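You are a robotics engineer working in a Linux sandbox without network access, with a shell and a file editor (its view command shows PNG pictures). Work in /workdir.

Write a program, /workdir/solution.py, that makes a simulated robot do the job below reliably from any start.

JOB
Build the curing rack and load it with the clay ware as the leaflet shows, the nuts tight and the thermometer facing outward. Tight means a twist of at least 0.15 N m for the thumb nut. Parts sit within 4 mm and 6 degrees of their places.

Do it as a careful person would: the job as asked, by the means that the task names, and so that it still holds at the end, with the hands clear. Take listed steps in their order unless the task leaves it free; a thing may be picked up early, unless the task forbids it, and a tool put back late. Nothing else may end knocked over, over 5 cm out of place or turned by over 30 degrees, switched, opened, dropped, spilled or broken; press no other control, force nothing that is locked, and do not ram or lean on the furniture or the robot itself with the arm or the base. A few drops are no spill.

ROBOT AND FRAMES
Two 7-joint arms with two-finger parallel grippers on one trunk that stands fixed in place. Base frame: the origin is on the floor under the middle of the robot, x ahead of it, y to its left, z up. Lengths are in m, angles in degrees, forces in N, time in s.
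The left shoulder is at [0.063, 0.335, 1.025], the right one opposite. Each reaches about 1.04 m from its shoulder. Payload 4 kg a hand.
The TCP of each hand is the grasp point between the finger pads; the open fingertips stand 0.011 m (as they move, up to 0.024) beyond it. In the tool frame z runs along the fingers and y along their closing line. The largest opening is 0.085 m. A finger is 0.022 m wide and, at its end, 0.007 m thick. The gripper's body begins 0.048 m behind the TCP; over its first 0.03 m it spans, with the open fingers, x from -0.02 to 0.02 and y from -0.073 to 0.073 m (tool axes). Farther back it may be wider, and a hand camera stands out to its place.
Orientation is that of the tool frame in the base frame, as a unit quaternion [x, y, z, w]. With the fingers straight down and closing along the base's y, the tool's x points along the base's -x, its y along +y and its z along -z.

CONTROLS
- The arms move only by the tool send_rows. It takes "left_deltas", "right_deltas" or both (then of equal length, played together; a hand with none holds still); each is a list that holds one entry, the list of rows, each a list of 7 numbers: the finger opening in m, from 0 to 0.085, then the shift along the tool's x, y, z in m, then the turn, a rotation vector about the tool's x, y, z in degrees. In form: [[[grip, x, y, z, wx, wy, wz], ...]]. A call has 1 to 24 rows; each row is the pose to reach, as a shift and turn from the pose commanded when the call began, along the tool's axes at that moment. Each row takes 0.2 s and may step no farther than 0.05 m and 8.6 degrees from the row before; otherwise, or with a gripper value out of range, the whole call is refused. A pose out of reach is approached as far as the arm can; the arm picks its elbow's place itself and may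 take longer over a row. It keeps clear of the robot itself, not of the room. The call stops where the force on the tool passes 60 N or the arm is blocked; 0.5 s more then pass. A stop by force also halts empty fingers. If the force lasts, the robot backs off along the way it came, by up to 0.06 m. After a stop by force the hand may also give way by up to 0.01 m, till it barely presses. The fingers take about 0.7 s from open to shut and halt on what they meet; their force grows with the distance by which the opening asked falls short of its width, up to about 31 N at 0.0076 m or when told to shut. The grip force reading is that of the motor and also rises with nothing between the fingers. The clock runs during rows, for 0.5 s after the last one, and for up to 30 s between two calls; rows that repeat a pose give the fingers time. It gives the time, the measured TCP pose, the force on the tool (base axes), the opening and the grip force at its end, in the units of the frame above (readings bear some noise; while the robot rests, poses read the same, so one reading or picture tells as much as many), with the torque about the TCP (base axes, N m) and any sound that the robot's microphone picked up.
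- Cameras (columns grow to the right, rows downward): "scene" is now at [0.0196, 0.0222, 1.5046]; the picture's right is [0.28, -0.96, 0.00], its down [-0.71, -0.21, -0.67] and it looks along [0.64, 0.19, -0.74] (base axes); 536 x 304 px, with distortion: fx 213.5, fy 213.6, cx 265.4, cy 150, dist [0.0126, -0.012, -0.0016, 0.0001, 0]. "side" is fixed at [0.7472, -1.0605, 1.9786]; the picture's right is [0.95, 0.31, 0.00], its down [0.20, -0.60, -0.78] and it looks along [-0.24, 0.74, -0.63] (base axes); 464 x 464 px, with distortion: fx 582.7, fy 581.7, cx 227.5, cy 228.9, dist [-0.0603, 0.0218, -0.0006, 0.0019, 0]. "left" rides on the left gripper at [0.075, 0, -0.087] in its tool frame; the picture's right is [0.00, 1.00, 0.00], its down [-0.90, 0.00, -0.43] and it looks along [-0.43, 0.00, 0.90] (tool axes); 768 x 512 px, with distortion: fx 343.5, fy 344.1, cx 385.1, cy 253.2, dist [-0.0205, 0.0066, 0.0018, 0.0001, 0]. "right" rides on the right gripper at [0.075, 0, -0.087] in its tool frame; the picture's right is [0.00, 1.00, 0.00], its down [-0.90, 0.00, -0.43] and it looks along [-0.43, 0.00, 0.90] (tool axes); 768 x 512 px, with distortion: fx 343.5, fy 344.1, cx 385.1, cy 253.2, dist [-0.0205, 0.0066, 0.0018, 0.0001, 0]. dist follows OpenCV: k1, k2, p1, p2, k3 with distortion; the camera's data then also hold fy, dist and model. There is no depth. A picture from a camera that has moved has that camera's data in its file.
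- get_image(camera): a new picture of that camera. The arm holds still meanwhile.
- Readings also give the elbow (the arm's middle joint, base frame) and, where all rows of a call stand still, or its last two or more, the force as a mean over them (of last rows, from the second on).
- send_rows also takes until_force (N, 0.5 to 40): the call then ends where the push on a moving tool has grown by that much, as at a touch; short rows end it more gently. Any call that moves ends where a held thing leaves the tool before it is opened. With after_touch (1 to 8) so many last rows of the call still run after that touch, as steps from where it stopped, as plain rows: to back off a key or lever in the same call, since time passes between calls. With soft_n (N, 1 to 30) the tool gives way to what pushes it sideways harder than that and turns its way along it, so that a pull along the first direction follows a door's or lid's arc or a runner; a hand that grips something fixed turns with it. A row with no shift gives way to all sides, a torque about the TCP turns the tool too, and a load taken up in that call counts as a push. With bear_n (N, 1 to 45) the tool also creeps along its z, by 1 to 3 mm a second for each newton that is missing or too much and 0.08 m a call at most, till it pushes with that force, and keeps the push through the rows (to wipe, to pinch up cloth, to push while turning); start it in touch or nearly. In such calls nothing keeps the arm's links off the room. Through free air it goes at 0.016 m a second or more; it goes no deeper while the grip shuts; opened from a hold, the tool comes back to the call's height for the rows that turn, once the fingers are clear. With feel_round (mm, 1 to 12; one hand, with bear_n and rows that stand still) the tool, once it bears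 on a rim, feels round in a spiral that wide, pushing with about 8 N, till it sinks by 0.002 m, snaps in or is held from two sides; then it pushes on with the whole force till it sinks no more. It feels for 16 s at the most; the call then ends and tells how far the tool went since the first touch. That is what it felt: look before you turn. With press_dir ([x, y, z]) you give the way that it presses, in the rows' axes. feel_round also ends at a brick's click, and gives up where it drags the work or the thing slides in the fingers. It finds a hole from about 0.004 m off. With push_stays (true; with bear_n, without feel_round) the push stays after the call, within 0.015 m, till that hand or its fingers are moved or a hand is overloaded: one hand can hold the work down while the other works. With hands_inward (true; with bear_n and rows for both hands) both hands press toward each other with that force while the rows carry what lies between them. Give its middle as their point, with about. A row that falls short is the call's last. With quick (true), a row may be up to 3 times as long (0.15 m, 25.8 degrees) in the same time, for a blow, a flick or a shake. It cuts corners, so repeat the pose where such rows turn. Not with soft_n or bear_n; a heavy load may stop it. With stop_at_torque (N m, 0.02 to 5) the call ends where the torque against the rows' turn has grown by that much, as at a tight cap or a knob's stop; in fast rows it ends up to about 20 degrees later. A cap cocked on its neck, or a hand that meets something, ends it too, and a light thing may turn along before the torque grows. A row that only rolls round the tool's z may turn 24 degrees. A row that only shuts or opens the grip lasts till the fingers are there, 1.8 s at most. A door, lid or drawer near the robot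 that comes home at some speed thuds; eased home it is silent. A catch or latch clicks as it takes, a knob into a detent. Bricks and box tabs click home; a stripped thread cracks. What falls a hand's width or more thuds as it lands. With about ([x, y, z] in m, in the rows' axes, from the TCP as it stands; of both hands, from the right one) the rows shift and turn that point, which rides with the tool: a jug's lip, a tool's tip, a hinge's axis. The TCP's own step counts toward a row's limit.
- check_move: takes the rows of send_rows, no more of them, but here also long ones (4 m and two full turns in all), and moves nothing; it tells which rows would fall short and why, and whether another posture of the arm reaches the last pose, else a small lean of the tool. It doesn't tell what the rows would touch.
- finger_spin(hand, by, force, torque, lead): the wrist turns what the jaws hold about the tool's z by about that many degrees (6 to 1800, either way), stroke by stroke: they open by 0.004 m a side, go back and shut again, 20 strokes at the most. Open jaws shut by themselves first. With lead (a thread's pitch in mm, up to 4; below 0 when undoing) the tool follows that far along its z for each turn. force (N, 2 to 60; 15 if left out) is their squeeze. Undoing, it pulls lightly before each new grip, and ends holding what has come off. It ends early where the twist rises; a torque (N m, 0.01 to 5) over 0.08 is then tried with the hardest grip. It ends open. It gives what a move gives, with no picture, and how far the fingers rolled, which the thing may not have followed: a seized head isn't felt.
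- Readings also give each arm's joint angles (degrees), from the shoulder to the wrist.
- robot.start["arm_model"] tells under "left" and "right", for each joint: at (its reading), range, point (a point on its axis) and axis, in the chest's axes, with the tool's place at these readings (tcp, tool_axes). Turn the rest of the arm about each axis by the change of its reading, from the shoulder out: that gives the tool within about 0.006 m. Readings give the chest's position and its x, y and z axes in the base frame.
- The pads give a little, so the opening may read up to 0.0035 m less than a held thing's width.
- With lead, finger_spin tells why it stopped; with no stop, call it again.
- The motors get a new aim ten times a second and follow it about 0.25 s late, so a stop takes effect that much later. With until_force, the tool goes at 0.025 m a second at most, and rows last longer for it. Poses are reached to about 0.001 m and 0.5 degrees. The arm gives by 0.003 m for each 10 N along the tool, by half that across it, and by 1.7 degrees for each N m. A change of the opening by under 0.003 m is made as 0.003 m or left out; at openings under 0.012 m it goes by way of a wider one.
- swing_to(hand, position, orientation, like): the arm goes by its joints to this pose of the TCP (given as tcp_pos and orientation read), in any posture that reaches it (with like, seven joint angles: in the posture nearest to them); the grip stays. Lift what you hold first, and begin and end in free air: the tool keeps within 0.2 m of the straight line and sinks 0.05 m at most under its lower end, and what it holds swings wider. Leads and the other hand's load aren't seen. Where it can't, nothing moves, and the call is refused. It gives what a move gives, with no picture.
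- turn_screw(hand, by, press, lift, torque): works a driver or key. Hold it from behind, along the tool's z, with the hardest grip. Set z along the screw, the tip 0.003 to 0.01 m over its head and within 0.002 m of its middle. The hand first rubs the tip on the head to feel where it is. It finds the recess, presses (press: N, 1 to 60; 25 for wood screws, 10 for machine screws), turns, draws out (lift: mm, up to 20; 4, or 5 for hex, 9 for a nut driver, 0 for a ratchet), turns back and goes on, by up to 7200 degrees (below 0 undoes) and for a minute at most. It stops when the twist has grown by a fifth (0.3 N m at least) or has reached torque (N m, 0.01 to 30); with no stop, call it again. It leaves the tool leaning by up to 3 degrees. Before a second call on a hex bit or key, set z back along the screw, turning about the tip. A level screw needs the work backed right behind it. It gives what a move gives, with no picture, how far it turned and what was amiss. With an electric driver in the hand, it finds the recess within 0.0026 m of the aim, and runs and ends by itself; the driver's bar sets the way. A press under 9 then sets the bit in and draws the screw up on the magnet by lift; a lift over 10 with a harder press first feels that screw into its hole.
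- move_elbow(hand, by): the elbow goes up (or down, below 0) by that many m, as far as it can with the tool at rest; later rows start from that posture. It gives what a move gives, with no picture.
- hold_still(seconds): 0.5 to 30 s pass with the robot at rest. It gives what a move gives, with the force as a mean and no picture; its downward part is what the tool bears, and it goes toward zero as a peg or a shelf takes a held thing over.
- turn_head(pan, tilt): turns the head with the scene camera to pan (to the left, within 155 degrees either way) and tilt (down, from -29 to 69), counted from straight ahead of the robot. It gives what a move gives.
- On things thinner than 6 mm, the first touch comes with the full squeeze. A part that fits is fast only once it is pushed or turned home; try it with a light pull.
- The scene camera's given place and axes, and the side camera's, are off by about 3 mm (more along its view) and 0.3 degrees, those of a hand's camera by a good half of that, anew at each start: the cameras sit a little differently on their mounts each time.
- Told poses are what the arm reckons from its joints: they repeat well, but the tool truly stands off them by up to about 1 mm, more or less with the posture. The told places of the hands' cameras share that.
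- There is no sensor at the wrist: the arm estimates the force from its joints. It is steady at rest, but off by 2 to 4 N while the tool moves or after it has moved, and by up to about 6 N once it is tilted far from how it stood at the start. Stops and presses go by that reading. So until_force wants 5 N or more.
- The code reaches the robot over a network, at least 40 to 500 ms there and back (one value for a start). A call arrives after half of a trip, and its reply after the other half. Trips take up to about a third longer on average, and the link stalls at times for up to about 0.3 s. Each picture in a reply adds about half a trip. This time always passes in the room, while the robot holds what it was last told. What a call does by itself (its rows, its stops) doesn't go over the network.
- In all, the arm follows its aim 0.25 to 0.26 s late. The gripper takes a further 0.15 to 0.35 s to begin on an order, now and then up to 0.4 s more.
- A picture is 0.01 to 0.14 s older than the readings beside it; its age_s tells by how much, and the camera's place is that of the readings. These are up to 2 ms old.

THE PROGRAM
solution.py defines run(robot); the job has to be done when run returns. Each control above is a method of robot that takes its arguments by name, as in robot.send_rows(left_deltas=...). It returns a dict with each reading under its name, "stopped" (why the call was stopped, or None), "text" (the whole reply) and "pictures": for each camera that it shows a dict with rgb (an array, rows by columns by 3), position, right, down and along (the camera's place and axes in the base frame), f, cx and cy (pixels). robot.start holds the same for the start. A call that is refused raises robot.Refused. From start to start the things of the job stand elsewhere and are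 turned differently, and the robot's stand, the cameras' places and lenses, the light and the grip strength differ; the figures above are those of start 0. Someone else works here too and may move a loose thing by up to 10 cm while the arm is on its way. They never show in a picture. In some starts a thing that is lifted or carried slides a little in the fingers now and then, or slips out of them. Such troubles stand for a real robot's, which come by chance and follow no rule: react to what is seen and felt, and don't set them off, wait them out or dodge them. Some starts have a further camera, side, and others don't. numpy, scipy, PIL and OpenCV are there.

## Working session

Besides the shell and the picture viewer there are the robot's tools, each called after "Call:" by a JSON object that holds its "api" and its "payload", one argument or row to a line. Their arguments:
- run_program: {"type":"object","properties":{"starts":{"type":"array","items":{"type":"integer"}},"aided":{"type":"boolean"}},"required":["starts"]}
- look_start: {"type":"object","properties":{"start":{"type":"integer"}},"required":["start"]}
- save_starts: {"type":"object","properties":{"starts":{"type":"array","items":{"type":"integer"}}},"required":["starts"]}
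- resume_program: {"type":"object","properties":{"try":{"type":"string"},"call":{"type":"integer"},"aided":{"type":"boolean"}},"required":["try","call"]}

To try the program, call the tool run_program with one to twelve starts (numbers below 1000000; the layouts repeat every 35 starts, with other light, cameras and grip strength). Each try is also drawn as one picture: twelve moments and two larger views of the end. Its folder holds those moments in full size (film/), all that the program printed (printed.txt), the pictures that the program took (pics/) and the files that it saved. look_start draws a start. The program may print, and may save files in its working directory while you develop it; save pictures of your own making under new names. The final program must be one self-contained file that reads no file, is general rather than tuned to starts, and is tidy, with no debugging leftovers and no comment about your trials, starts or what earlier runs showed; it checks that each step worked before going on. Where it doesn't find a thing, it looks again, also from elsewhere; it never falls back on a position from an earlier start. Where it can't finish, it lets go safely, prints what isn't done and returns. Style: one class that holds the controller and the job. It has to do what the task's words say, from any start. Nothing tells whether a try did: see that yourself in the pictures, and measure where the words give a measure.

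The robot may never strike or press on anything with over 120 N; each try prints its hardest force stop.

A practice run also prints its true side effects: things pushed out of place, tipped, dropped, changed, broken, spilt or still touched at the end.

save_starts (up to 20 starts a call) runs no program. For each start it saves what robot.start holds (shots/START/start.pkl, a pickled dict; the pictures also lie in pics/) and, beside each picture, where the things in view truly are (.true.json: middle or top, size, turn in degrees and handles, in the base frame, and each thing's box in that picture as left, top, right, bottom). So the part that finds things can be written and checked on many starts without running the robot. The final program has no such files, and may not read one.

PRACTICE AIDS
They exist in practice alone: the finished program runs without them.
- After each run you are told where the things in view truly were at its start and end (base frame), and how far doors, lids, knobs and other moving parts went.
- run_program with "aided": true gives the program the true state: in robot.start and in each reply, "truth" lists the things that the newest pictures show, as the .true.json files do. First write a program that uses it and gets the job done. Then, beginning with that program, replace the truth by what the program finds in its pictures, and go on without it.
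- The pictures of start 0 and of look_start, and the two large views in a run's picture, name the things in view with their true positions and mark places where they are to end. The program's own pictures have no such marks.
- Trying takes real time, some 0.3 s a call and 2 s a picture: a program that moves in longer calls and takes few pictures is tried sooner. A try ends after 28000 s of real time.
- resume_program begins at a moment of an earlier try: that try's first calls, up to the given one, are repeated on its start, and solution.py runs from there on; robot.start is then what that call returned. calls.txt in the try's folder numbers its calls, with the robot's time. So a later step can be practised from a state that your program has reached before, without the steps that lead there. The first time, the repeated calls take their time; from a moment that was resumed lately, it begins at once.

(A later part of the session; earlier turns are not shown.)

```bash
cd /workdir; sed -n 1,290p src/p4.py
```

```text
# ------------------------------------------------------------------------ job

LOOKOUTS = {"left": [(0.42, 0.12), (0.42, 0.46), (0.62, 0.46)], "right": [(0.42, -0.2), (0.6, -0.3)]}
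STOCK = [(PAN, 1, "left"), (DECK, 1, "left"), (POT, 3, "right"), (BEAKER, 3, "right"), (NUT, 4, "right"),
         (POST, 4, "left"), (THERMOMETER, 1, "right")]
SURE = 0.95   # the quality of a fit from which a part counts as seen
TOUCH = 6.0   # N
TIGHT = 0.22  # N m


class Job:
    """The controller and the job. A step that fails raises RuntimeError and is tried anew."""

    def __init__(self, robot):
        self.robot, self.state = robot, dict(robot.start)
        self.opening = {hand: 0.085 for hand in SIDES}
        self.mount = {hand: np.eye(4) for hand in SIDES}
        self.things, self.seats, self.load = [], [], None

    # -------------------------------------------------------------- controller

    def order(self, control, **arguments):
        """Calls a control and keeps its readings. Returns why it stopped, if it did."""
        reply = getattr(self.robot, control)(**arguments)
        self.state.update(reply)
        if self.load:
            self.load.part.pose = self.tool(self.load.hand) @ inverse(self.load.grip)
        return reply["stopped"]

    def tool(self, hand):
        pose = shift(*self.state[hand + "_tcp_pos"])
        pose[:3, :3] = Rotation.from_quat(self.state[hand + "_orientation"]).as_matrix()
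        return pose

    def send(self, hand, rows, **options):
        return self.order("send_rows", **{hand + "_deltas": [np.asarray(rows, float).tolist()]}, **options)

    def follow(self, hand, path, **options):
        """Moves the tool through the poses. Returns why it stopped, if it did."""
        path = list(path)
        while path:
            back, last, rows = inverse(self.tool(hand)), np.zeros(6), []
            while path and len(rows) < 23 and norm(last[3:]) < 110:
                pose = back @ path[0]
                step = np.r_[pose[:3, 3], rotation_vector(pose)] - last
                excess = max(norm(step[:3]) / 0.045, norm(step[3:]) / 8.4, 1)
                last = last + step / excess
                rows.append([self.opening[hand], *last])
                path = path[1:] if excess == 1 else path
            stopped = self.send(hand, rows + rows[-1:] * (not path), **options)
            if stopped:
                return stopped
        return None

    def nudge(self, hand, motion, **options):
        return self.follow(hand, [motion @ self.tool(hand)], **options)

    def rise(self, hand, height):
        return self.follow(hand, glide(hand, self.tool(hand), within_reach(hand, shift(z=height) @ self.tool(hand)), 0.012))

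    def jaws(self, hand, opening):
        self.opening[hand] = opening
        self.send(hand, [[opening] + [0] * 6] * 2)

    def roll(self, hand, angle, axis, sink, **options):
        """Turns the hand clockwise about the upright through the axis point. Returns the stop and the angle made."""
        start = self.tool(hand)
        if angle_between(start[:3, 2], -UP) < 4:
            steps = np.linspace(0, 1, int(abs(angle) / (15 if "bear_n" in options else 23)) + 2)[1:]
            rows = [[self.opening[hand], 0, 0, sink * t, 0, 0, angle * t] for t in steps]
            stopped = self.send(hand, rows + rows[-1:], **options)
        else:
            steps = np.linspace(0, 1, int(abs(angle) / 7) + 2)[1:]
            stopped = self.follow(hand, [shift(*axis[:2], -sink * t) @ turn(z=-angle * t) @ shift(*-axis[:2]) @ start
                                         for t in steps], **options)
        return stopped, (np.sign(angle) * -heading(self.tool(hand) @ inverse(start)) + 20) % 360 - 20

    def swing(self, hand, goal):
        self.order("swing_to", hand=hand, position=goal[:3, 3].tolist(), like=joint_angles(hand, goal).tolist(),
                   orientation=Rotation.from_matrix(goal[:3, :3]).as_quat().tolist())

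    def travel(self, hand, goal):
        """Brings the tool to the goal over everything in the way, with the other arm put aside."""
        for other in SIDES:
            if other != hand and norm(self.tool(other)[:2, 3] - parking(other)[:2, 3]) > 0.03:
                self.drive(other, parking(other))
        self.drive(hand, goal)

    def drive(self, hand, goal):
        body = hand_body(max(self.state[hand + "_width"], self.opening[hand]))
        if self.load and self.load.hand == hand:
            body.append(thing(self.load.part.kind, inverse(self.load.grip)))
        obstacles = self.besides([self.load.part] if self.load else [])
        stopped = self.follow(hand, route(hand, self.tool(hand), goal, body, obstacles))
        self.check_load()
        if stopped:
            raise RuntimeError(f"the {hand} arm was stopped on its way: {stopped}")
        miss = inverse(self.tool(hand)) @ within_reach(hand, goal)
        if norm(miss[:3, 3]) > 0.008 or norm(rotation_vector(miss)) > 3:
            self.rise(hand, 0.08)
            self.swing(hand, within_reach(hand, shift(z=0.08) @ goal))
            self.follow(hand, glide(hand, self.tool(hand), goal))
            self.check_load()

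    def holds(self):
        return abs(self.state[self.load.hand + "_width"] - self.load.part.kind.width) < 0.007

    def check_load(self):
        if self.load and not self.holds():
            raise RuntimeError(f"the {self.load.part.kind.name} is not in the fingers as it should be")

    def picture(self, camera):
        return self.robot.get_image(camera=camera)["pictures"][camera]

    def look(self, hand):
        view = make_view(self.picture(hand), self.state[hand + "_width"], self.mount[hand])
        if self.load and self.load.hand == hand:
            self.load.part.pose = view.tool @ inverse(self.load.grip)
        return view

    # ------------------------------------------------------------ what is where

    def every(self, kind_of):
        return [part for part in self.things if part.kind is kind_of]

    def besides(self, parts):
        return [other for other in self.things if all(other is not part for part in parts)]

    def family(self, part):
        """The part and all that is joined with it."""
        def root(one):
            return root(one.base) if one.base else one
        return [part] + [other for other in self.besides([part]) if root(other) is root(part)]

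    def displace(self, part, motion):
        for member in self.family(part):
            member.pose = motion @ member.pose

    def survey(self):
        """Calibrates the hands' cameras and finds all parts."""
        for hand in SIDES:
            self.swing(hand, parking(hand))
        scene, views = make_view(self.picture("scene")), {}
        for hand, lookouts in LOOKOUTS.items():
            pictures = []
            for x, y in lookouts:
                self.travel(hand, overlook(x, y))
                pictures.append(self.picture(hand))
            self.mount[hand] = camera_mount([make_view(picture) for picture in pictures])
            views[hand] = [make_view(picture, 0.085, self.mount[hand]) for picture in pictures]
        self.things += find_leaflet(scene, views["left"] + views["right"])
        for kind_of, number, side in STOCK:
            number -= self.collect(views[side], kind_of, number)
            number -= self.collect(views["left"] + views["right"], kind_of, number) if number else 0
            if number:
                raise RuntimeError(f"{number} of the {kind_of.name}s can't be found")

    def collect(self, views, kind_of, number):
        """Adds up to so many parts of a kind that the views show standing. Returns their number."""
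        pose = shift(z=COUNTER if kind_of is PAN else BOARD)
        group = [thing(one, pose) for one in (kind_of, kind_of.holder) if one]
        found = [moved(group, motion) for rating, motion in find(views, group, self.things, number)[:number] if rating > SURE]
        for parts in found:
            parts[0].base = parts[1] if kind_of.holder else None
            self.things += parts
        return len(found)

    def examine(self, view, part):
        """Measures a loose part that rests about where it is known to be. Tells whether it is there."""
        group = self.family(part)
        levels = [place_of(seat)[2, 3] for seat in self.seats
                  if seat.kind is part.kind and norm(place_of(seat)[:2, 3] - part.pose[:2, 3]) < 0.015]
        if part.base:
            levels = [BOARD]
        elif not levels:
            levels = [COUNTER, BOARD]
        if min(abs(part.pose[2, 3] - level) for level in levels) > 0.004:
            levels.append(part.pose[2, 3])
        result = at_rest(view, group, self.besides(group), levels)
        if result.quality < SURE or result.share < 0.25:
            return False
        self.displace(part, result.motion)
        if part.kind is THERMOMETER and dial_side(view, part) < 0:
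            part.pose = part.pose @ turn(z=180)
        return True

    def seek(self, part):
        """Looks for a part from above with a free hand, first around where it was, until it is found."""
        group = self.family(part) if part.kind is PAN else [part]
        known, views = self.besides(group), []
        x, y = part.pose[:2, 3]
        hands = [hand for hand in SIDES if not (self.load and self.load.hand == hand)]
        spots = [spot for lookouts in LOOKOUTS.values() for spot in lookouts]
        for spot in [(x - 0.12, y)] + sorted(spots, key=lambda one: norm(np.subtract(one, (x - 0.12, y)))):
            hand = min(hands, key=lambda one: norm(wrist_of(one, overlook(*spot))))
            self.travel(hand, within_reach(hand, overlook(*spot)))
            views.append(self.look(hand))
            upright = shift(z=COUNTER if part.kind is PAN else BOARD)
            rated = [(rating, motion @ stance) for stance in [upright] + [upright @ pose for pose in part.kind.lying]
                     for rating, motion in find(views[-2:], moved(group, stance @ inverse(part.pose)), known, 1)]
            rating, pose = max(rated + [(0, None)], key=lambda pair: pair[0])
            if rating > SURE + 0.15:
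                if part.kind is not PAN:
                    part.base = None
                self.displace(part, pose @ inverse(part.pose))
                return
        raise RuntimeError(f"the {part.kind.name} can't be found")

    def measure_seat(self, view, seat):
        """Measures the rack around a seat. Tells whether it is there."""
        self.displace(seat.host, shift(z=COUNTER - self.every(PAN)[0].pose[2, 3]))
        guides = [seat.host] + (self.every(POST) if seat.kind is DECK else [])
        result = locate(view, guides, self.besides(guides), 0.012, 4)
        if result.quality < SURE:
            return False
        self.displace(seat.host, result.motion)
        close = fit(view, guides, self.besides(guides), [0.002, 0.002, 0.0005, 0, 0, 0.5], (2, 2),
                    shift(*place_of(seat)[:3, 3]), 1.0 if seat.kind is DECK else 0.05)
        self.displace(seat.host, close.motion)
        return True

    def measure_load(self, view):
        """Measures how the held part sits in the fingers."""
        load = self.load
        load.part.pose = view.tool @ inverse(load.first_grip)
        motion, slid = in_hand(view, load.part)
        load.part.pose = motion @ load.part.pose
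        load.grip = inverse(load.part.pose) @ view.tool
        if slid:
            load.first_grip = load.grip

    def read_dial(self, part):
        """Looks at the thermometer from one of its flat sides, to learn which is the face."""
        frame = shift(*part.pose[:3, 3]) @ turn(z=heading(part.pose))
        options = [(hand, frame @ turn(z=spin) @ shift(-0.08, 0, 0.15) @ DOWN) for hand in SIDES for spin in (90, -90)]
        hand, tool = min(options, key=lambda option: strain(*option))
        self.opening[hand] = 0.085
        self.travel(hand, within_reach(hand, tool))
        if not self.examine(self.look(hand), part):
            self.seek(part)
            raise RuntimeError("the thermometer was not where it was expected")

    # ----------------------------------------------------------------- planning

    def plan(self, part, goal, onto_stud=False):
        """The easiest way for one hand to take the part and leave it at the goal."""
        kind_of, obstacles = part.kind, self.besides([part])
        best = Record(cost=np.inf)
        for hand, grip in itertools.product(SIDES, kind_of.grips):
            grasps = [grasp_on(part, spin @ grip) for spin in kind_of.spins]
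            cost, i = easiest(hand, grasps, kind_of, obstacles)
            if cost < best.cost:
                more, spin = plan_release(hand, kind_of, inverse(part.pose) @ grasps[i], goal, obstacles, onto_stud)
                if cost + more < best.cost:
                    best = Record(cost=cost + more, hand=hand, grip=kind_of.spins[i] @ grip, spin=spin)
        return best

    def free_spots(self, part):
        """Poses on the counter in front of the robot where the part can be set down for a while."""
        spots = [shift(x, y, COUNTER) for x in (0.33, 0.28) for y in (0, -0.08, 0.08, -0.16, 0.16)]
        return [spot for spot in spots if clearance([thing(part.kind, spot)], self.besides([part])) > 0.019
                and all(norm(spot[:2, 3] - other.pose[:2, 3]) > 0.08 for other in self.besides([part]))]

    def next_move(self, seat):
        """The part to take next for a seat, how, and the spot where it changes hands if no hand can do it in one go."""
        goal, onto_stud = place_of(seat), seat.kind is NUT
        loose = [part for part in self.every(seat.kind) if all(part is not other.part for other in self.seats)]
        part = min(loose, key=lambda one: min(10 * norm(one.pose[:2, 3] - goal[:2, 3]), one.pose[0, 3]))
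        plan = self.plan(part, goal, onto_stud)
        for spot in self.free_spots(part)[:2] if plan.cost > 4 else []:
            first, here = self.plan(part, spot), part.pose
            part.pose = spot
            second, part.pose = self.plan(part, goal, onto_stud), here
            if first.cost + second.cost + 1 < plan.cost:
                return part, first, spot
        if plan.cost == np.inf:
            raise RuntimeError(f"no hand can bring the {part.kind.name} to its seat")
        return part, plan, None

    # ------------------------------------------------------------- manipulation

    def pick(self, part, hand, grip):
        """Takes the part. Tells whether it could be taken as planned."""
        kind_of, planned = part.kind, grasp_on(part, grip)
        self.opening[hand] = kind_of.opening
        self.travel(hand, shift(z=kind_of.hover) @ planned)
        if not self.examine(self.look(hand), part):
            self.seek(part)
            return False
        grasp = grasp_on(part, grip)
```

```bash
cd /workdir; sed -n 291,530p src/p4.py; cat dev/hooks.py; cat dev/rp.py
```

```text
        if norm(rotation_vector(inverse(planned) @ grasp)) > 30 or crowding(grasp, kind_of, self.besides([part]), 0) == np.inf:
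            return False
        self.follow(hand, [shift(z=kind_of.hover - 0.015) @ grasp])
        for tolerance in (0.001, 0.001, 0.003):
            stopped = self.follow(hand, [grasp], until_force=TOUCH + 2)
            view, group = self.look(hand), self.family(part)
            result = fit(view, group, self.besides(group), [0.002, 0.002, 0.0004, 0, 0, yaw_step(part) / 8], (8, 5, 3, 2, 2))
            if result.quality < 0.8:
                break
            self.displace(part, result.motion)
            error = inverse(view.tool) @ grasp_on(part, grip)
            if norm(error[:3, 3]) < tolerance:
                return self.lift(part, hand, grasp_on(part, grip), error)
            if stopped:
                break
            grasp = self.tool(hand) @ error
        self.rise(hand, kind_of.hover)
        return False

    def lift(self, part, hand, grasp, error):
        """Shuts the fingers, which stand off the grasp by the error, and draws the part up."""
        self.jaws(hand, 0.0)
        centred = shift(error[0, 3], 0, error[2, 3])
        if not part.kind.holder:
            centred[:3, :3] = error[:3, :3]
        grip = inverse(part.pose) @ grasp @ inverse(centred)
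        self.load, part.base = Record(part=part, hand=hand, grip=grip, first_grip=grip), None
        self.check_load()
        self.rise(hand, part.kind.entry + 0.012)
        self.check_load()
        return True

    def release(self):
        """Opens the fingers and draws the hand up clear of the part."""
        part, hand = self.load.part, self.load.hand
        self.load = None
        self.jaws(hand, part.kind.opening)
        self.rise(hand, part.kind.hover)

    def set_down(self, goal):
        """Leaves the held part on the counter."""
        hand = self.load.hand
        self.travel(hand, shift(z=0.02) @ goal @ self.load.grip)
        self.measure_load(self.look(hand))
        self.follow(hand, [shift(z=0.012) @ goal @ self.load.grip])
        self.nudge(hand, shift(z=-0.016), until_force=TOUCH)
        self.release()

    def align(self, seat, spin):
        """Brings the held part just above its seat, by sight."""
        part, hand = self.load.part, self.load.hand

        def goal(height):
            return shift(z=part.kind.entry + height) @ place_of(seat) @ spin

        self.travel(hand, goal(0.02) @ self.load.grip)
        for looks in range(5):
            view = self.look(hand)
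            self.measure_load(view)
            if seat.kind is not DECK and not self.measure_seat(view, seat):
                self.seek(self.every(PAN)[0])
                self.travel(hand, goal(0.02) @ self.load.grip)
                continue
            foot, target = part.pose[:3, 3], goal(0.003)
            offset, angles = target[:3, 3] - foot, rotation_vector(target @ inverse(part.pose))
            miss = max(norm(offset[:2]), np.radians(norm(angles)) * (0.15 if is_large(part) else 0.02))
            if offset[2] > -0.003 and miss < part.kind.play:
                return
            gain = 0.6 if norm(offset) < 0.0015 and looks else 1.0
            aside = shift(*(foot + gain * offset * [1, 1, offset[2] > 0])) @ turn(*gain * angles) @ shift(*-foot) @ self.tool(hand)
            self.follow(hand, [aside] * (1 + (miss > 0.003)) + [shift(z=min(offset[2], 0)) @ aside])
            self.check_load()

    def insert(self, seat, spin):
        """Lowers the held part until its seat has caught it."""
        part, hand = self.load.part, self.load.hand

        def proud():
            return part.pose[2, 3] - place_of(seat)[2, 3]

        def caught():
            self.check_load()
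            return proud() < max(part.kind.entry / 2, part.kind.entry - 0.006)

        for _ in range(3):
            self.align(seat, spin)
            self.nudge(hand, shift(z=-proud() - 0.004), until_force=TOUCH)
            if not caught() and part.kind in (POST, NUT, THERMOMETER):
                self.send(hand, [[0] * 7] * 3, bear_n=10, feel_round=3, press_dir=(-self.tool(hand)[2, :3]).tolist())
            elif proud() > 0.0025 and part.kind is not DECK:
                self.nudge(hand, shift(z=-proud() - 0.004), until_force=TOUCH)
            if caught():
                return
            self.rise(hand, 0.008)
        raise RuntimeError(f"the {part.kind.name} doesn't go into its seat")

    def screw_down(self, seat):
        """Turns the nut that sits on the stud's end until it is tight. Tells whether it is."""
        nut, hand, grip = self.load.part, self.load.hand, self.load.grip
        home = shift(z=-THREAD) @ place_of(seat)
        stroke = min(stroke_range(hand, home, grip, self.besides([nut]))[1], 300)
        self.load, stops = None, 0
        for _ in range(3):
            axis, start = nut.pose[:3, 3], nut.pose[2, 3]
            made = total = self.roll(hand, stroke, axis, 0, bear_n=5, press_dir=(-self.tool(hand)[2, :3]).tolist())[1]
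            while True:
                self.jaws(hand, NUT.opening)
                nut.pose = shift(*axis[:2], max(start - total / 360e3, home[2, 3]))
                tips = lowest(thing(hand_kind(round(NUT.width * 1000)), self.tool(hand)))
                self.roll(hand, -made, axis, tips - nut.pose[2, 3] - NUT.spare)
                done = stops == 2 or total > (start - home[2, 3]) * 360e3 + 900
                if done or total == made:
                    axis = self.centre_on(nut, hand, home)
                if done:
                    break
                self.jaws(hand, 0.0)
                stopped, made = self.roll(hand, stroke, axis, stroke / 360e3, stop_at_torque=TIGHT)
                total, stops = total + made, stops + 1 if stopped else 0
            if nut.pose[2, 3] < home[2, 3] + 0.0015:
                break
            stops = 0
            self.jaws(hand, 0.0)
        self.jaws(hand, NUT.opening)
        self.rise(hand, NUT.hover)
        return nut.pose[2, 3] < home[2, 3] + 0.0015

    def centre_on(self, nut, hand, home):
        """Measures a nut on its stud and centres the open fingers on it. Returns its foot."""
        view, results = self.look(hand), []
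        for height in np.linspace(0, THREAD, 4):
            guess = thing(NUT, shift(*nut.pose[:2, 3], home[2, 3] + height))
            results.append((fit(view, [guess], [], [0.002, 0.002, 0.002, 0, 0, 0], (8, 5, 3, 2, 2)), guess))
        result, guess = max(results, key=lambda pair: pair[0].quality)
        if result.quality > SURE:
            nut.pose = result.motion @ guess.pose
            pads = view.tool @ shift(z=fingertip(NUT.width) - 0.006)
            offset = nut.pose[:2, 3] - pads[:2, 3]
            if 0.0005 < norm(offset) < 0.004:
                self.nudge(hand, shift(*0.8 * offset))
        return nut.pose[:3, 3]

    def fill(self, seat):
        """One attempt to bring a part to its seat."""
        if seat.kind is THERMOMETER:
            self.read_dial(self.every(THERMOMETER)[0])
        part, plan, spot = self.next_move(seat)
        hand = plan.hand
        if seat.kind is DECK and norm(part.pose[:2, 3] - place_of(seat)[:2, 3]) > 0.05:
            self.opening[hand] = 0.085
            self.travel(hand, within_reach(hand, shift(z=0.1) @ place_of(seat) @ plan.grip))
            if not self.measure_seat(self.look(hand), seat):
                self.seek(seat.host)
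                return
        if not self.pick(part, hand, plan.grip):
            return
        if spot is not None:
            self.set_down(spot @ plan.spin)
            return
        self.insert(seat, plan.spin)
        if seat.kind is NUT:
            seat.part, part.base = part, seat.host
            seat.fault = None if self.screw_down(seat) else "a nut is not tight"
        else:
            self.release()
            self.confirm(seat, part, self.look(hand))

    def confirm(self, seat, part, view):
        """Notes the part as seated if the view shows it so."""
        if seat.kind is not DECK:
            self.measure_seat(view, seat)
        if not self.examine(view, part):
            self.seek(part)
            return
        error = inverse(place_of(seat)) @ part.pose
        askew = min(norm(rotation_vector(error @ spin)) for spin in part.kind.spins) if yaw_step(part) else 0
        if norm(error[:2, 3]) < 0.0035 and error[2, 3] < 0.003 and angle_between(error[:3, 2], UP) < 1 and askew < 6:
            seat.part, part.base, part.pose = part, seat.host, place_of(seat)

    def recover(self):
        """Gets the hands empty and clear after a step has failed."""
        if self.load:
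            part, hand = self.load.part, self.load.hand
            if self.holds():
                spot = self.free_spots(part)[0]
                self.set_down(spot @ plan_release(hand, part.kind, self.load.grip, spot, self.besides([part]), False)[1])
            else:
                self.release()
                if not self.examine(self.look(hand), part):
                    self.seek(part)

    # ---------------------------------------------------------------------- job

    def lay_out_seats(self):
        """Lists the seats in the leaflet's order; within a step, the farthest from the arm comes first."""
        pan, deck = self.every(PAN)[0], self.every(DECK)[0]
        facing = turn(z=0 if pan.pose[:3, 1] @ wrist_of("right", pan.pose @ DOWN) > 0 else 180)
        on_posts = shift(z=FLOOR + SHOULDER) @ facing
        steps = [(POT, pan, "right", [shift(x, 0, FLOOR) for x in RINGS]),
                 (POST, pan, "left", [shift(x, y, FLOOR) for x, y in CORNERS]),
                 (DECK, pan, "left", [on_posts]),
                 (NUT, deck, "right", [shift(x, y, PLATE + THREAD) for x, y in CORNERS]),
                 (BEAKER, deck, "right", [shift(x, 0, PLATE) for x in RINGS]),
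                 (THERMOMETER, deck, "right", [BRASS_SOCKET])]
        for kind_of, host, hand, offsets in steps:
            frame = pan.pose if host is pan else pan.pose @ on_posts
            offsets.sort(key=lambda offset: -norm(wrist_of(hand, frame @ offset @ DOWN)))
            self.seats += [Record(kind=kind_of, host=host, offset=offset, part=None, fault=None) for offset in offsets]

    def build(self):
        for seat in self.seats:
            for _ in range(8):
                if seat.part:
                    break
                try:
                    self.fill(seat)
                except (RuntimeError, self.robot.Refused) as trouble:
                    print(f"trying again: {trouble}")
                    self.recover()
            if not seat.part:
                raise RuntimeError(f"a {seat.kind.name} is not in its place")

    def run(self):
        try:
            self.survey()
            self.lay_out_seats()
            self.build()
        except (RuntimeError, self.robot.Refused) as trouble:
            print(f"not done: {trouble}")
        for seat in self.seats:
            if seat.fault:
                print(f"not done: {seat.fault}")
        for hand in SIDES:
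            self.drive(hand, parking(hand))


def run(robot):
    Job(robot).run()


# ---- development hooks
import pickle, time, traceback
np.set_printoptions(precision=4, suppress=True, linewidth=200)
LOG = open("log.txt", "w", buffering=1)
NAMES = {'pan': 'blue oven pan', 'pot': 'little clay pot', 'beaker': 'clay beaker', 'post': 'square post', 'deck': 'upper deck', 'nut': 'thumb nut', 'thermometer': 'oven thermometer'}
DEV = Record(truth=[], pics=0, calls=0, depth=0, t0=time.process_time(), job=None, stop=None)
def say(*a):
    print(f"{DEV.job.state['clock']:7.1f} c{DEV.calls:<4d}" + ' ' * DEV.depth, *a, file=LOG)
def brief(p):
    m = middle_of(p)
    return f"{p.kind.name}({m[0]:.4f},{m[1]:.4f},{m[2]:.4f} y{heading(p.pose):.1f} t{angle_between(p.pose[:3, 2], UP):.1f})"
def versus(p):
    L = [t for t in DEV.truth if t['name'] == NAMES.get(p.kind.name)]
    if not L:
        return brief(p)
    t = min(L, key=lambda t: norm(middle_of(p) - t['centre']))
    e = (middle_of(p) - t['centre']) * 1000
    per = 360 / p.kind.symmetry
    return brief(p) + f" err[{e[0]:.1f},{e[1]:.1f},{e[2]:.1f}" + (f" y{(heading(p.pose) - t['yaw'] + per / 2) % per - per / 2:.1f}" if per > 20 else '') + f" T{t['tilt']}]"
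def wrap(name, show=None):
    inner = getattr(Job, name)
    def outer(self, *a, **k):
        DEV.job = self
        if show is None:
            say(name, *[brief(x) if hasattr(x, 'pose') else x for x in a if hasattr(x, 'pose') or isinstance(x, str)])
        DEV.depth += 1
        try:
            r = inner(self, *a, **k)
        except Exception as e:
            DEV.depth -= 1
            if not getattr(e, 'told', 0):
                say('!!', name, repr(e)); e.told = 1
            raise
        DEV.depth -= 1
        if show:
            text = show(self, r, *a, **k)
            if text: say(name, text)
        return r
    setattr(Job, name, outer)
def show_order(self, r, control, **k):
    DEV.calls += 1
    hand = k.get('hand') or ('left' if 'left_deltas' in k else 'right')
    opts = ' '.join(f"{a[:8]}={b}" for a, b in k.items() if not a.endswith('deltas') and a not in ('position', 'orientation', 'like', 'press_dir'))
    heard = self.state.pop('heard', None)
    if (opts and 'stop_at_torque' not in k) or (r and 'torque grew' not in r) or heard:
        s = self.state
        r = r and r.split(':', 1)[-1].split(';')[0][:50]
        return f"{opts} ->{r} {heard or ''} z{s[hand + '_tcp_pos'][2]} F{s[hand + '_ft_force']} w{s[hand + '_width']}"
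def picture(self, camera):
    r = self.robot.get_image(camera=camera)
    DEV.calls += 1; DEV.pics += 1
    old, DEV.truth = DEV.truth, r.get('truth', [])
    p = r['pictures'][camera]
    cv2.imwrite(f"v{DEV.pics:03d}.jpg", p['rgb'][..., 2::-1], [cv2.IMWRITE_JPEG_QUALITY, 98, cv2.IMWRITE_JPEG_SAMPLING_FACTOR, cv2.IMWRITE_JPEG_SAMPLING_FACTOR_444])
    index = {id(t): i for i, t in enumerate(self.things)}
    pickle.dump(dict(pic={k: v for k, v in p.items() if k != 'rgb'}, truth=DEV.truth, camera=camera, call=DEV.calls, mount=self.mount.get(camera),
                     state={k: v for k, v in self.state.items() if k not in ('pictures', 'text', 'truth')}, **snapshot(self)), open(f"v{DEV.pics:03d}.pkl", 'wb'))
    return p
def snapshot(self):
    index = {id(t): i for i, t in enumerate(self.things)}
    return dict(things=[([n for n, k in globals().items() if k is t.kind][0], t.pose, index.get(id(t.base))) for t in self.things],
                seats=[(s.kind.name.upper(), index[id(s.host)], s.offset, index.get(id(s.part))) for s in self.seats],
                mounts=self.mount, opening=self.opening,
                load=self.load and (index[id(self.load.part)], self.load.hand, self.load.grip, self.load.first_grip))
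Job.picture = picture
_fit = fit
def fit(*a, **k):
    r = _fit(*a, **k); DEV.fits.append(r)
    return r
DEV.fits = []
def _keep(name):
    inner = globals()[name]
    def outer(*a, **k):
        DEV.fits = []
        r = inner(*a, **k); setattr(DEV, name, r); setattr(DEV, name + '_fits', DEV.fits)
        return r
    globals()[name] = outer
for name in ('at_rest', 'locate', 'in_hand', 'dial_side'):
    _keep(name)
for name in ('pick', 'set_down', 'seek', 'recover'):
    wrap(name)
wrap('order', show_order)
wrap('survey', lambda self, r: ' '.join(brief(p) for p in self.things if p.kind.name in ('pan', 'deck', 'leaflet', 'thermometer')))
wrap('examine', lambda self, r, view, part: f"v{DEV.pics} {'' if r else 'NOT '}{versus(part)} q{DEV.at_rest.quality:.2f} s{DEV.at_rest.share:.2f}" + (f" dial{getattr(DEV, 'dial_side', '')}" if part.kind is THERMOMETER else ''))
wrap('measure_seat', lambda self, r, view, seat: f"v{DEV.pics} {'' if r else 'NOT '}{versus(seat.host)} q{DEV.locate.quality:.2f}")
wrap('measure_load', lambda self, r, view: f"v{DEV.pics} {'SLID ' if DEV.in_hand[1] else ''}{versus(self.load.part)} q{DEV.in_hand_fits[0].quality:.2f}/{max(f.quality for f in DEV.in_hand_fits):.2f} in{((inverse(self.load.grip) @ np.r_[self.load.part.kind.middle, 1])[:3] * 1000).round(1)}")
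wrap('roll', lambda self, r, hand, angle, *a, **k: angle > 0 and (r[0] or r[1] < angle - 5) and f"{angle:.0f} made {r[1]:.0f} Tz{self.state[hand + '_ft_torque'][2]}")
wrap('centre_on', lambda self, r, nut, hand, home: f"v{DEV.pics} {versus(nut)} h{(nut.pose - home)[2, 3] * 1000:.1f} q{max(f.quality for f in DEV.fits[-4:]):.2f}")
wrap('lift', lambda self, r, part, hand, grasp, error: f"v{DEV.pics} e{(error[:3, 3] * 1000).round(1)} w{self.state[hand + '_width']} F{self.state[hand + '_gripper_force']}")
def show_fill(self, r, seat):
    pickle.dump(snapshot(self), open(f"s{DEV.calls:04d}.pkl", 'wb'))
    return f"{'SEATED' if seat.part else 'open'} {seat.kind.name} {seat.fault or ''} cpu {time.process_time() - DEV.t0:.0f}"
wrap('fill', show_fill)
_run = run
def run(robot):
    try:
        _run(robot)
    except Exception:
        print(traceback.format_exc()[-1500:]); print(traceback.format_exc(), file=LOG)
    print('end', DEV.job.state['clock'], 'pics', DEV.pics, 'cpu', round(time.process_time() - DEV.t0))
import sys,glob,pickle,time,os
exec(open('/workdir/src/p1.py').read()+open('/workdir/src/p2.py').read()+open('/workdir/src/p3.py').read()+open('/workdir/src/p4.py').read())
np.set_printoptions(precision=4,suppress=True,linewidth=170)
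KINDS={'blue oven pan':PAN,'little clay pot':POT,'clay beaker':BEAKER,'square post':POST,'upper deck':DECK,'thumb nut':NUT,'oven thermometer':THERMOMETER}
def truths(truth):
    L=[]
    for t in truth:
        k=KINDS.get(t['name'])
        if k is None: continue
        p=thing(k,shift(*t['centre'])@turn(z=t['yaw'])@shift(*-k.middle)); p.t=t; L.append(p)
    return L
def rp(run,n):
    """view, record"""
    base=f'/workdir/runs/{run}/v{n:03d}'
    d=Record(**pickle.load(open(base+'.pkl','rb')))
    pic=dict(d.pic,rgb=cv2.imread(base+'.jpg')[...,::-1])
    hand=d.camera
    v=make_view(pic,d.state[hand+'_width'],d.mount) if hand in SIDES else make_view(pic)
    d.parts=[thing(globals()[n],p) for n,p,b in d.things]
    for t,(n,p,b) in zip(d.parts,d.things): t.base=None if b is None else d.parts[b]
    d.true=truths(d.truth); d.picture=pic
    return v,d
def count(run): return len(glob.glob(f'/workdir/runs/{run}/v*.pkl'))
def paint(v,P=None,z=1,im=None,col=(0,255,0),g=.7):
    if im is None: im=cv2.resize((255*(v.rgb/255)**g).clip(0,255).astype(np.uint8),None,fx=z,fy=z,interpolation=cv2.INTER_CUBIC)
    if P is not None:
        for p in (project(v,P)+.5)*z-.5: cv2.circle(im,tuple(np.round(p).astype(int).tolist()),1 if z>1 else 0,col,-1)
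    return im
def crop(v,im,P,z,m=20):
    q=project(v,P); a=np.clip(q.min(0)-m,0,[767,511]).astype(int); b=np.clip(q.max(0)+m,0,[767,511]).astype(int)
    return im[a[1]*z:b[1]*z,a[0]*z:b[0]*z]
def tile(ims,W=1500):
    rows=[];cur=[];w=0
    for im in ims:
        if cur and w+im.shape[1]>W: rows.append(cur);cur=[];w=0
        cur.append(im);w+=im.shape[1]+4
    rows.append(cur)
    H=sum(max(i.shape[0] for i in r)+4 for r in rows); W=max(sum(i.shape[1]+4 for i in r) for r in rows)
    out=np.zeros((H,W,3),np.uint8);y=0
    for r in rows:
        x=0
        for i in r: out[y:y+i.shape[0],x:x+i.shape[1]]=i;x+=i.shape[1]+4
        y+=max(i.shape[0] for i in r)+4
    return out
def save(im,f='a'): cv2.imwrite(f'/workdir/dev/{f}.png',im[...,::-1])
```

```bash
cd /workdir/runs; for s in 3 2 20 62; do echo == $s; grep -n "thermometer" 020_start$s/log.txt | cut -c1-170 | head -8; done; ls 020_start3 | grep -v '^[vs][0-9]'
```

```text
== 3
3:   31.3 c14   survey leaflet(0.7618,0.0261,1.0466 y0.2 t0.0) pan(0.4708,0.0450,0.9279 y89.3 t0.0) deck(0.5963,0.3444,0.9415 y0.0 t0.0) thermometer(0.7317,-0.4069,0.9578
269: 1177.0 c525   examine v125 NOT thermometer(0.7317,-0.4069,0.9578 y-88.7 t0.0) err[1.7,1.1,-0.2 y1.3 T0] q0.00 s0.00 dial
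270: 1177.0 c525   seek thermometer(0.7317,-0.4069,0.9578 y-88.7 t0.0)
271: 1204.9 c534  !! fill RuntimeError('the thermometer was not where it was expected')
274: 1220.8 c539   examine v129 NOT thermometer(0.5361,-0.1916,0.9580 y0.4 t0.0) err[-193.9,216.4,0.0 y90.4 T0] q0.45 s1.00 dial
275: 1220.8 c539   seek thermometer(0.5361,-0.1916,0.9580 y0.4 t0.0)
277: 1236.7 c546  !! fill RuntimeError('the thermometer was not where it was expected')
280: 1253.6 c551   examine v132 NOT thermometer(0.5338,-0.1901,0.9580 y-0.0 t0.0) err[-196.2,217.9,-0.0 y90.0 T0] q0.55 s1.00 dial
== 2
3:   34.2 c14   survey leaflet(0.7624,0.1741,1.0446 y0.0 t0.0) pan(0.5143,0.2305,0.9290 y91.8 t0.0) deck(0.6000,0.5005,0.9404 y2.2 t0.0) thermometer(0.7299,-0.2650,0.9578
277: 1419.3 c564   examine v122 NOT thermometer(0.7299,-0.2650,0.9578 y-88.6 t0.0) err[0.9,0.0,-0.2 y-0.6 T0] q1.62 s0.14 dial
278: 1419.3 c564   seek thermometer(0.7299,-0.2650,0.9578 y-88.6 t0.0)
279: 1437.9 c571  !! fill RuntimeError('the thermometer was not where it was expected')
282: 1455.4 c576   examine v125 NOT thermometer(0.6371,-0.3075,0.9580 y-179.1 t0.0) err[-91.9,-42.5,-0.0 y-91.1 T0] q0.46 s1.00 dial
283: 1455.4 c576   seek thermometer(0.6371,-0.3075,0.9580 y-179.1 t0.0)
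285: 1466.0 c581  !! fill RuntimeError('the thermometer was not where it was expected')
288: 1480.2 c586   examine v127 NOT thermometer(0.6761,-0.3062,0.9580 y-177.7 t0.0) err[-52.9,-41.2,-0.0 y-89.7 T0] q0.45 s1.00 dial
== 20
3:   33.0 c14   survey leaflet(0.8121,-0.0247,1.0459 y0.0 t0.0) pan(0.5486,0.0050,0.9291 y119.1 t0.0) deck(0.6558,0.3033,0.9402 y-1.7 t0.0) thermometer(0.7690,-0.4722,0.9
271: 1153.3 c542   examine v121 NOT thermometer(0.7690,-0.4722,0.9578 y-88.9 t0.0) err[0.0,0.8,-0.2 y1.1 T0] q0.00 s0.00 dial
272: 1153.3 c542   seek thermometer(0.7690,-0.4722,0.9578 y-88.9 t0.0)
273: 1170.9 c549  !! fill RuntimeError('the thermometer was not where it was expected')
276: 1192.7 c556   examine v124 NOT thermometer(0.7690,-0.4723,0.9578 y-90.4 t0.0) err[0.0,0.7,-0.2 y-0.4 T0] q0.00 s0.00 dial
277: 1192.7 c556   seek thermometer(0.7690,-0.4723,0.9578 y-90.4 t0.0)
278: 1210.0 c563  !! fill RuntimeError('the thermometer was not where it was expected')
281: 1232.2 c570   examine v127 NOT thermometer(0.7692,-0.4719,0.9578 y-90.8 t0.0) err[0.2,1.1,-0.2 y-0.8 T0] q0.00 s0.00 dial
== 62
3:   29.6 c14   survey leaflet(0.7615,0.0754,1.0460 y-0.1 t0.0) pan(0.4902,-0.0050,0.9293 y178.0 t0.0) deck(0.4555,0.3453,0.9412 y89.9 t0.0) thermometer(0.7286,-0.3570,0.
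235: 1036.4 c476   examine v107 NOT thermometer(0.7286,-0.3570,0.9578 y-89.7 t0.0) err[-1.4,1.0,-0.2 y0.3 T0] q0.00 s0.00 dial
236: 1036.4 c476   seek thermometer(0.7286,-0.3570,0.9578 y-89.7 t0.0)
237: 1099.8 c492  !! fill RuntimeError('the thermometer was not where it was expected')
239: 1111.0 c494   examine v114 NOT thermometer(0.1926,0.3542,0.9580 y27.6 t0.0) err[-537.4,712.2,-0.0 y117.6 T0] q0.64 s1.00 dial
240: 1111.0 c494   seek thermometer(0.1926,0.3542,0.9580 y27.6 t0.0)
241: 1130.8 c500  !! fill RuntimeError('the thermometer was not where it was expected')
243: 1142.6 c502   examine v118 NOT thermometer(0.1929,0.3547,0.9580 y27.4 t0.0) err[-537.1,712.7,0.0 y117.4 T0] q0.67 s1.00 dial
calls.txt
film
film.png
log.txt
pics
printed.txt
solution.py
```

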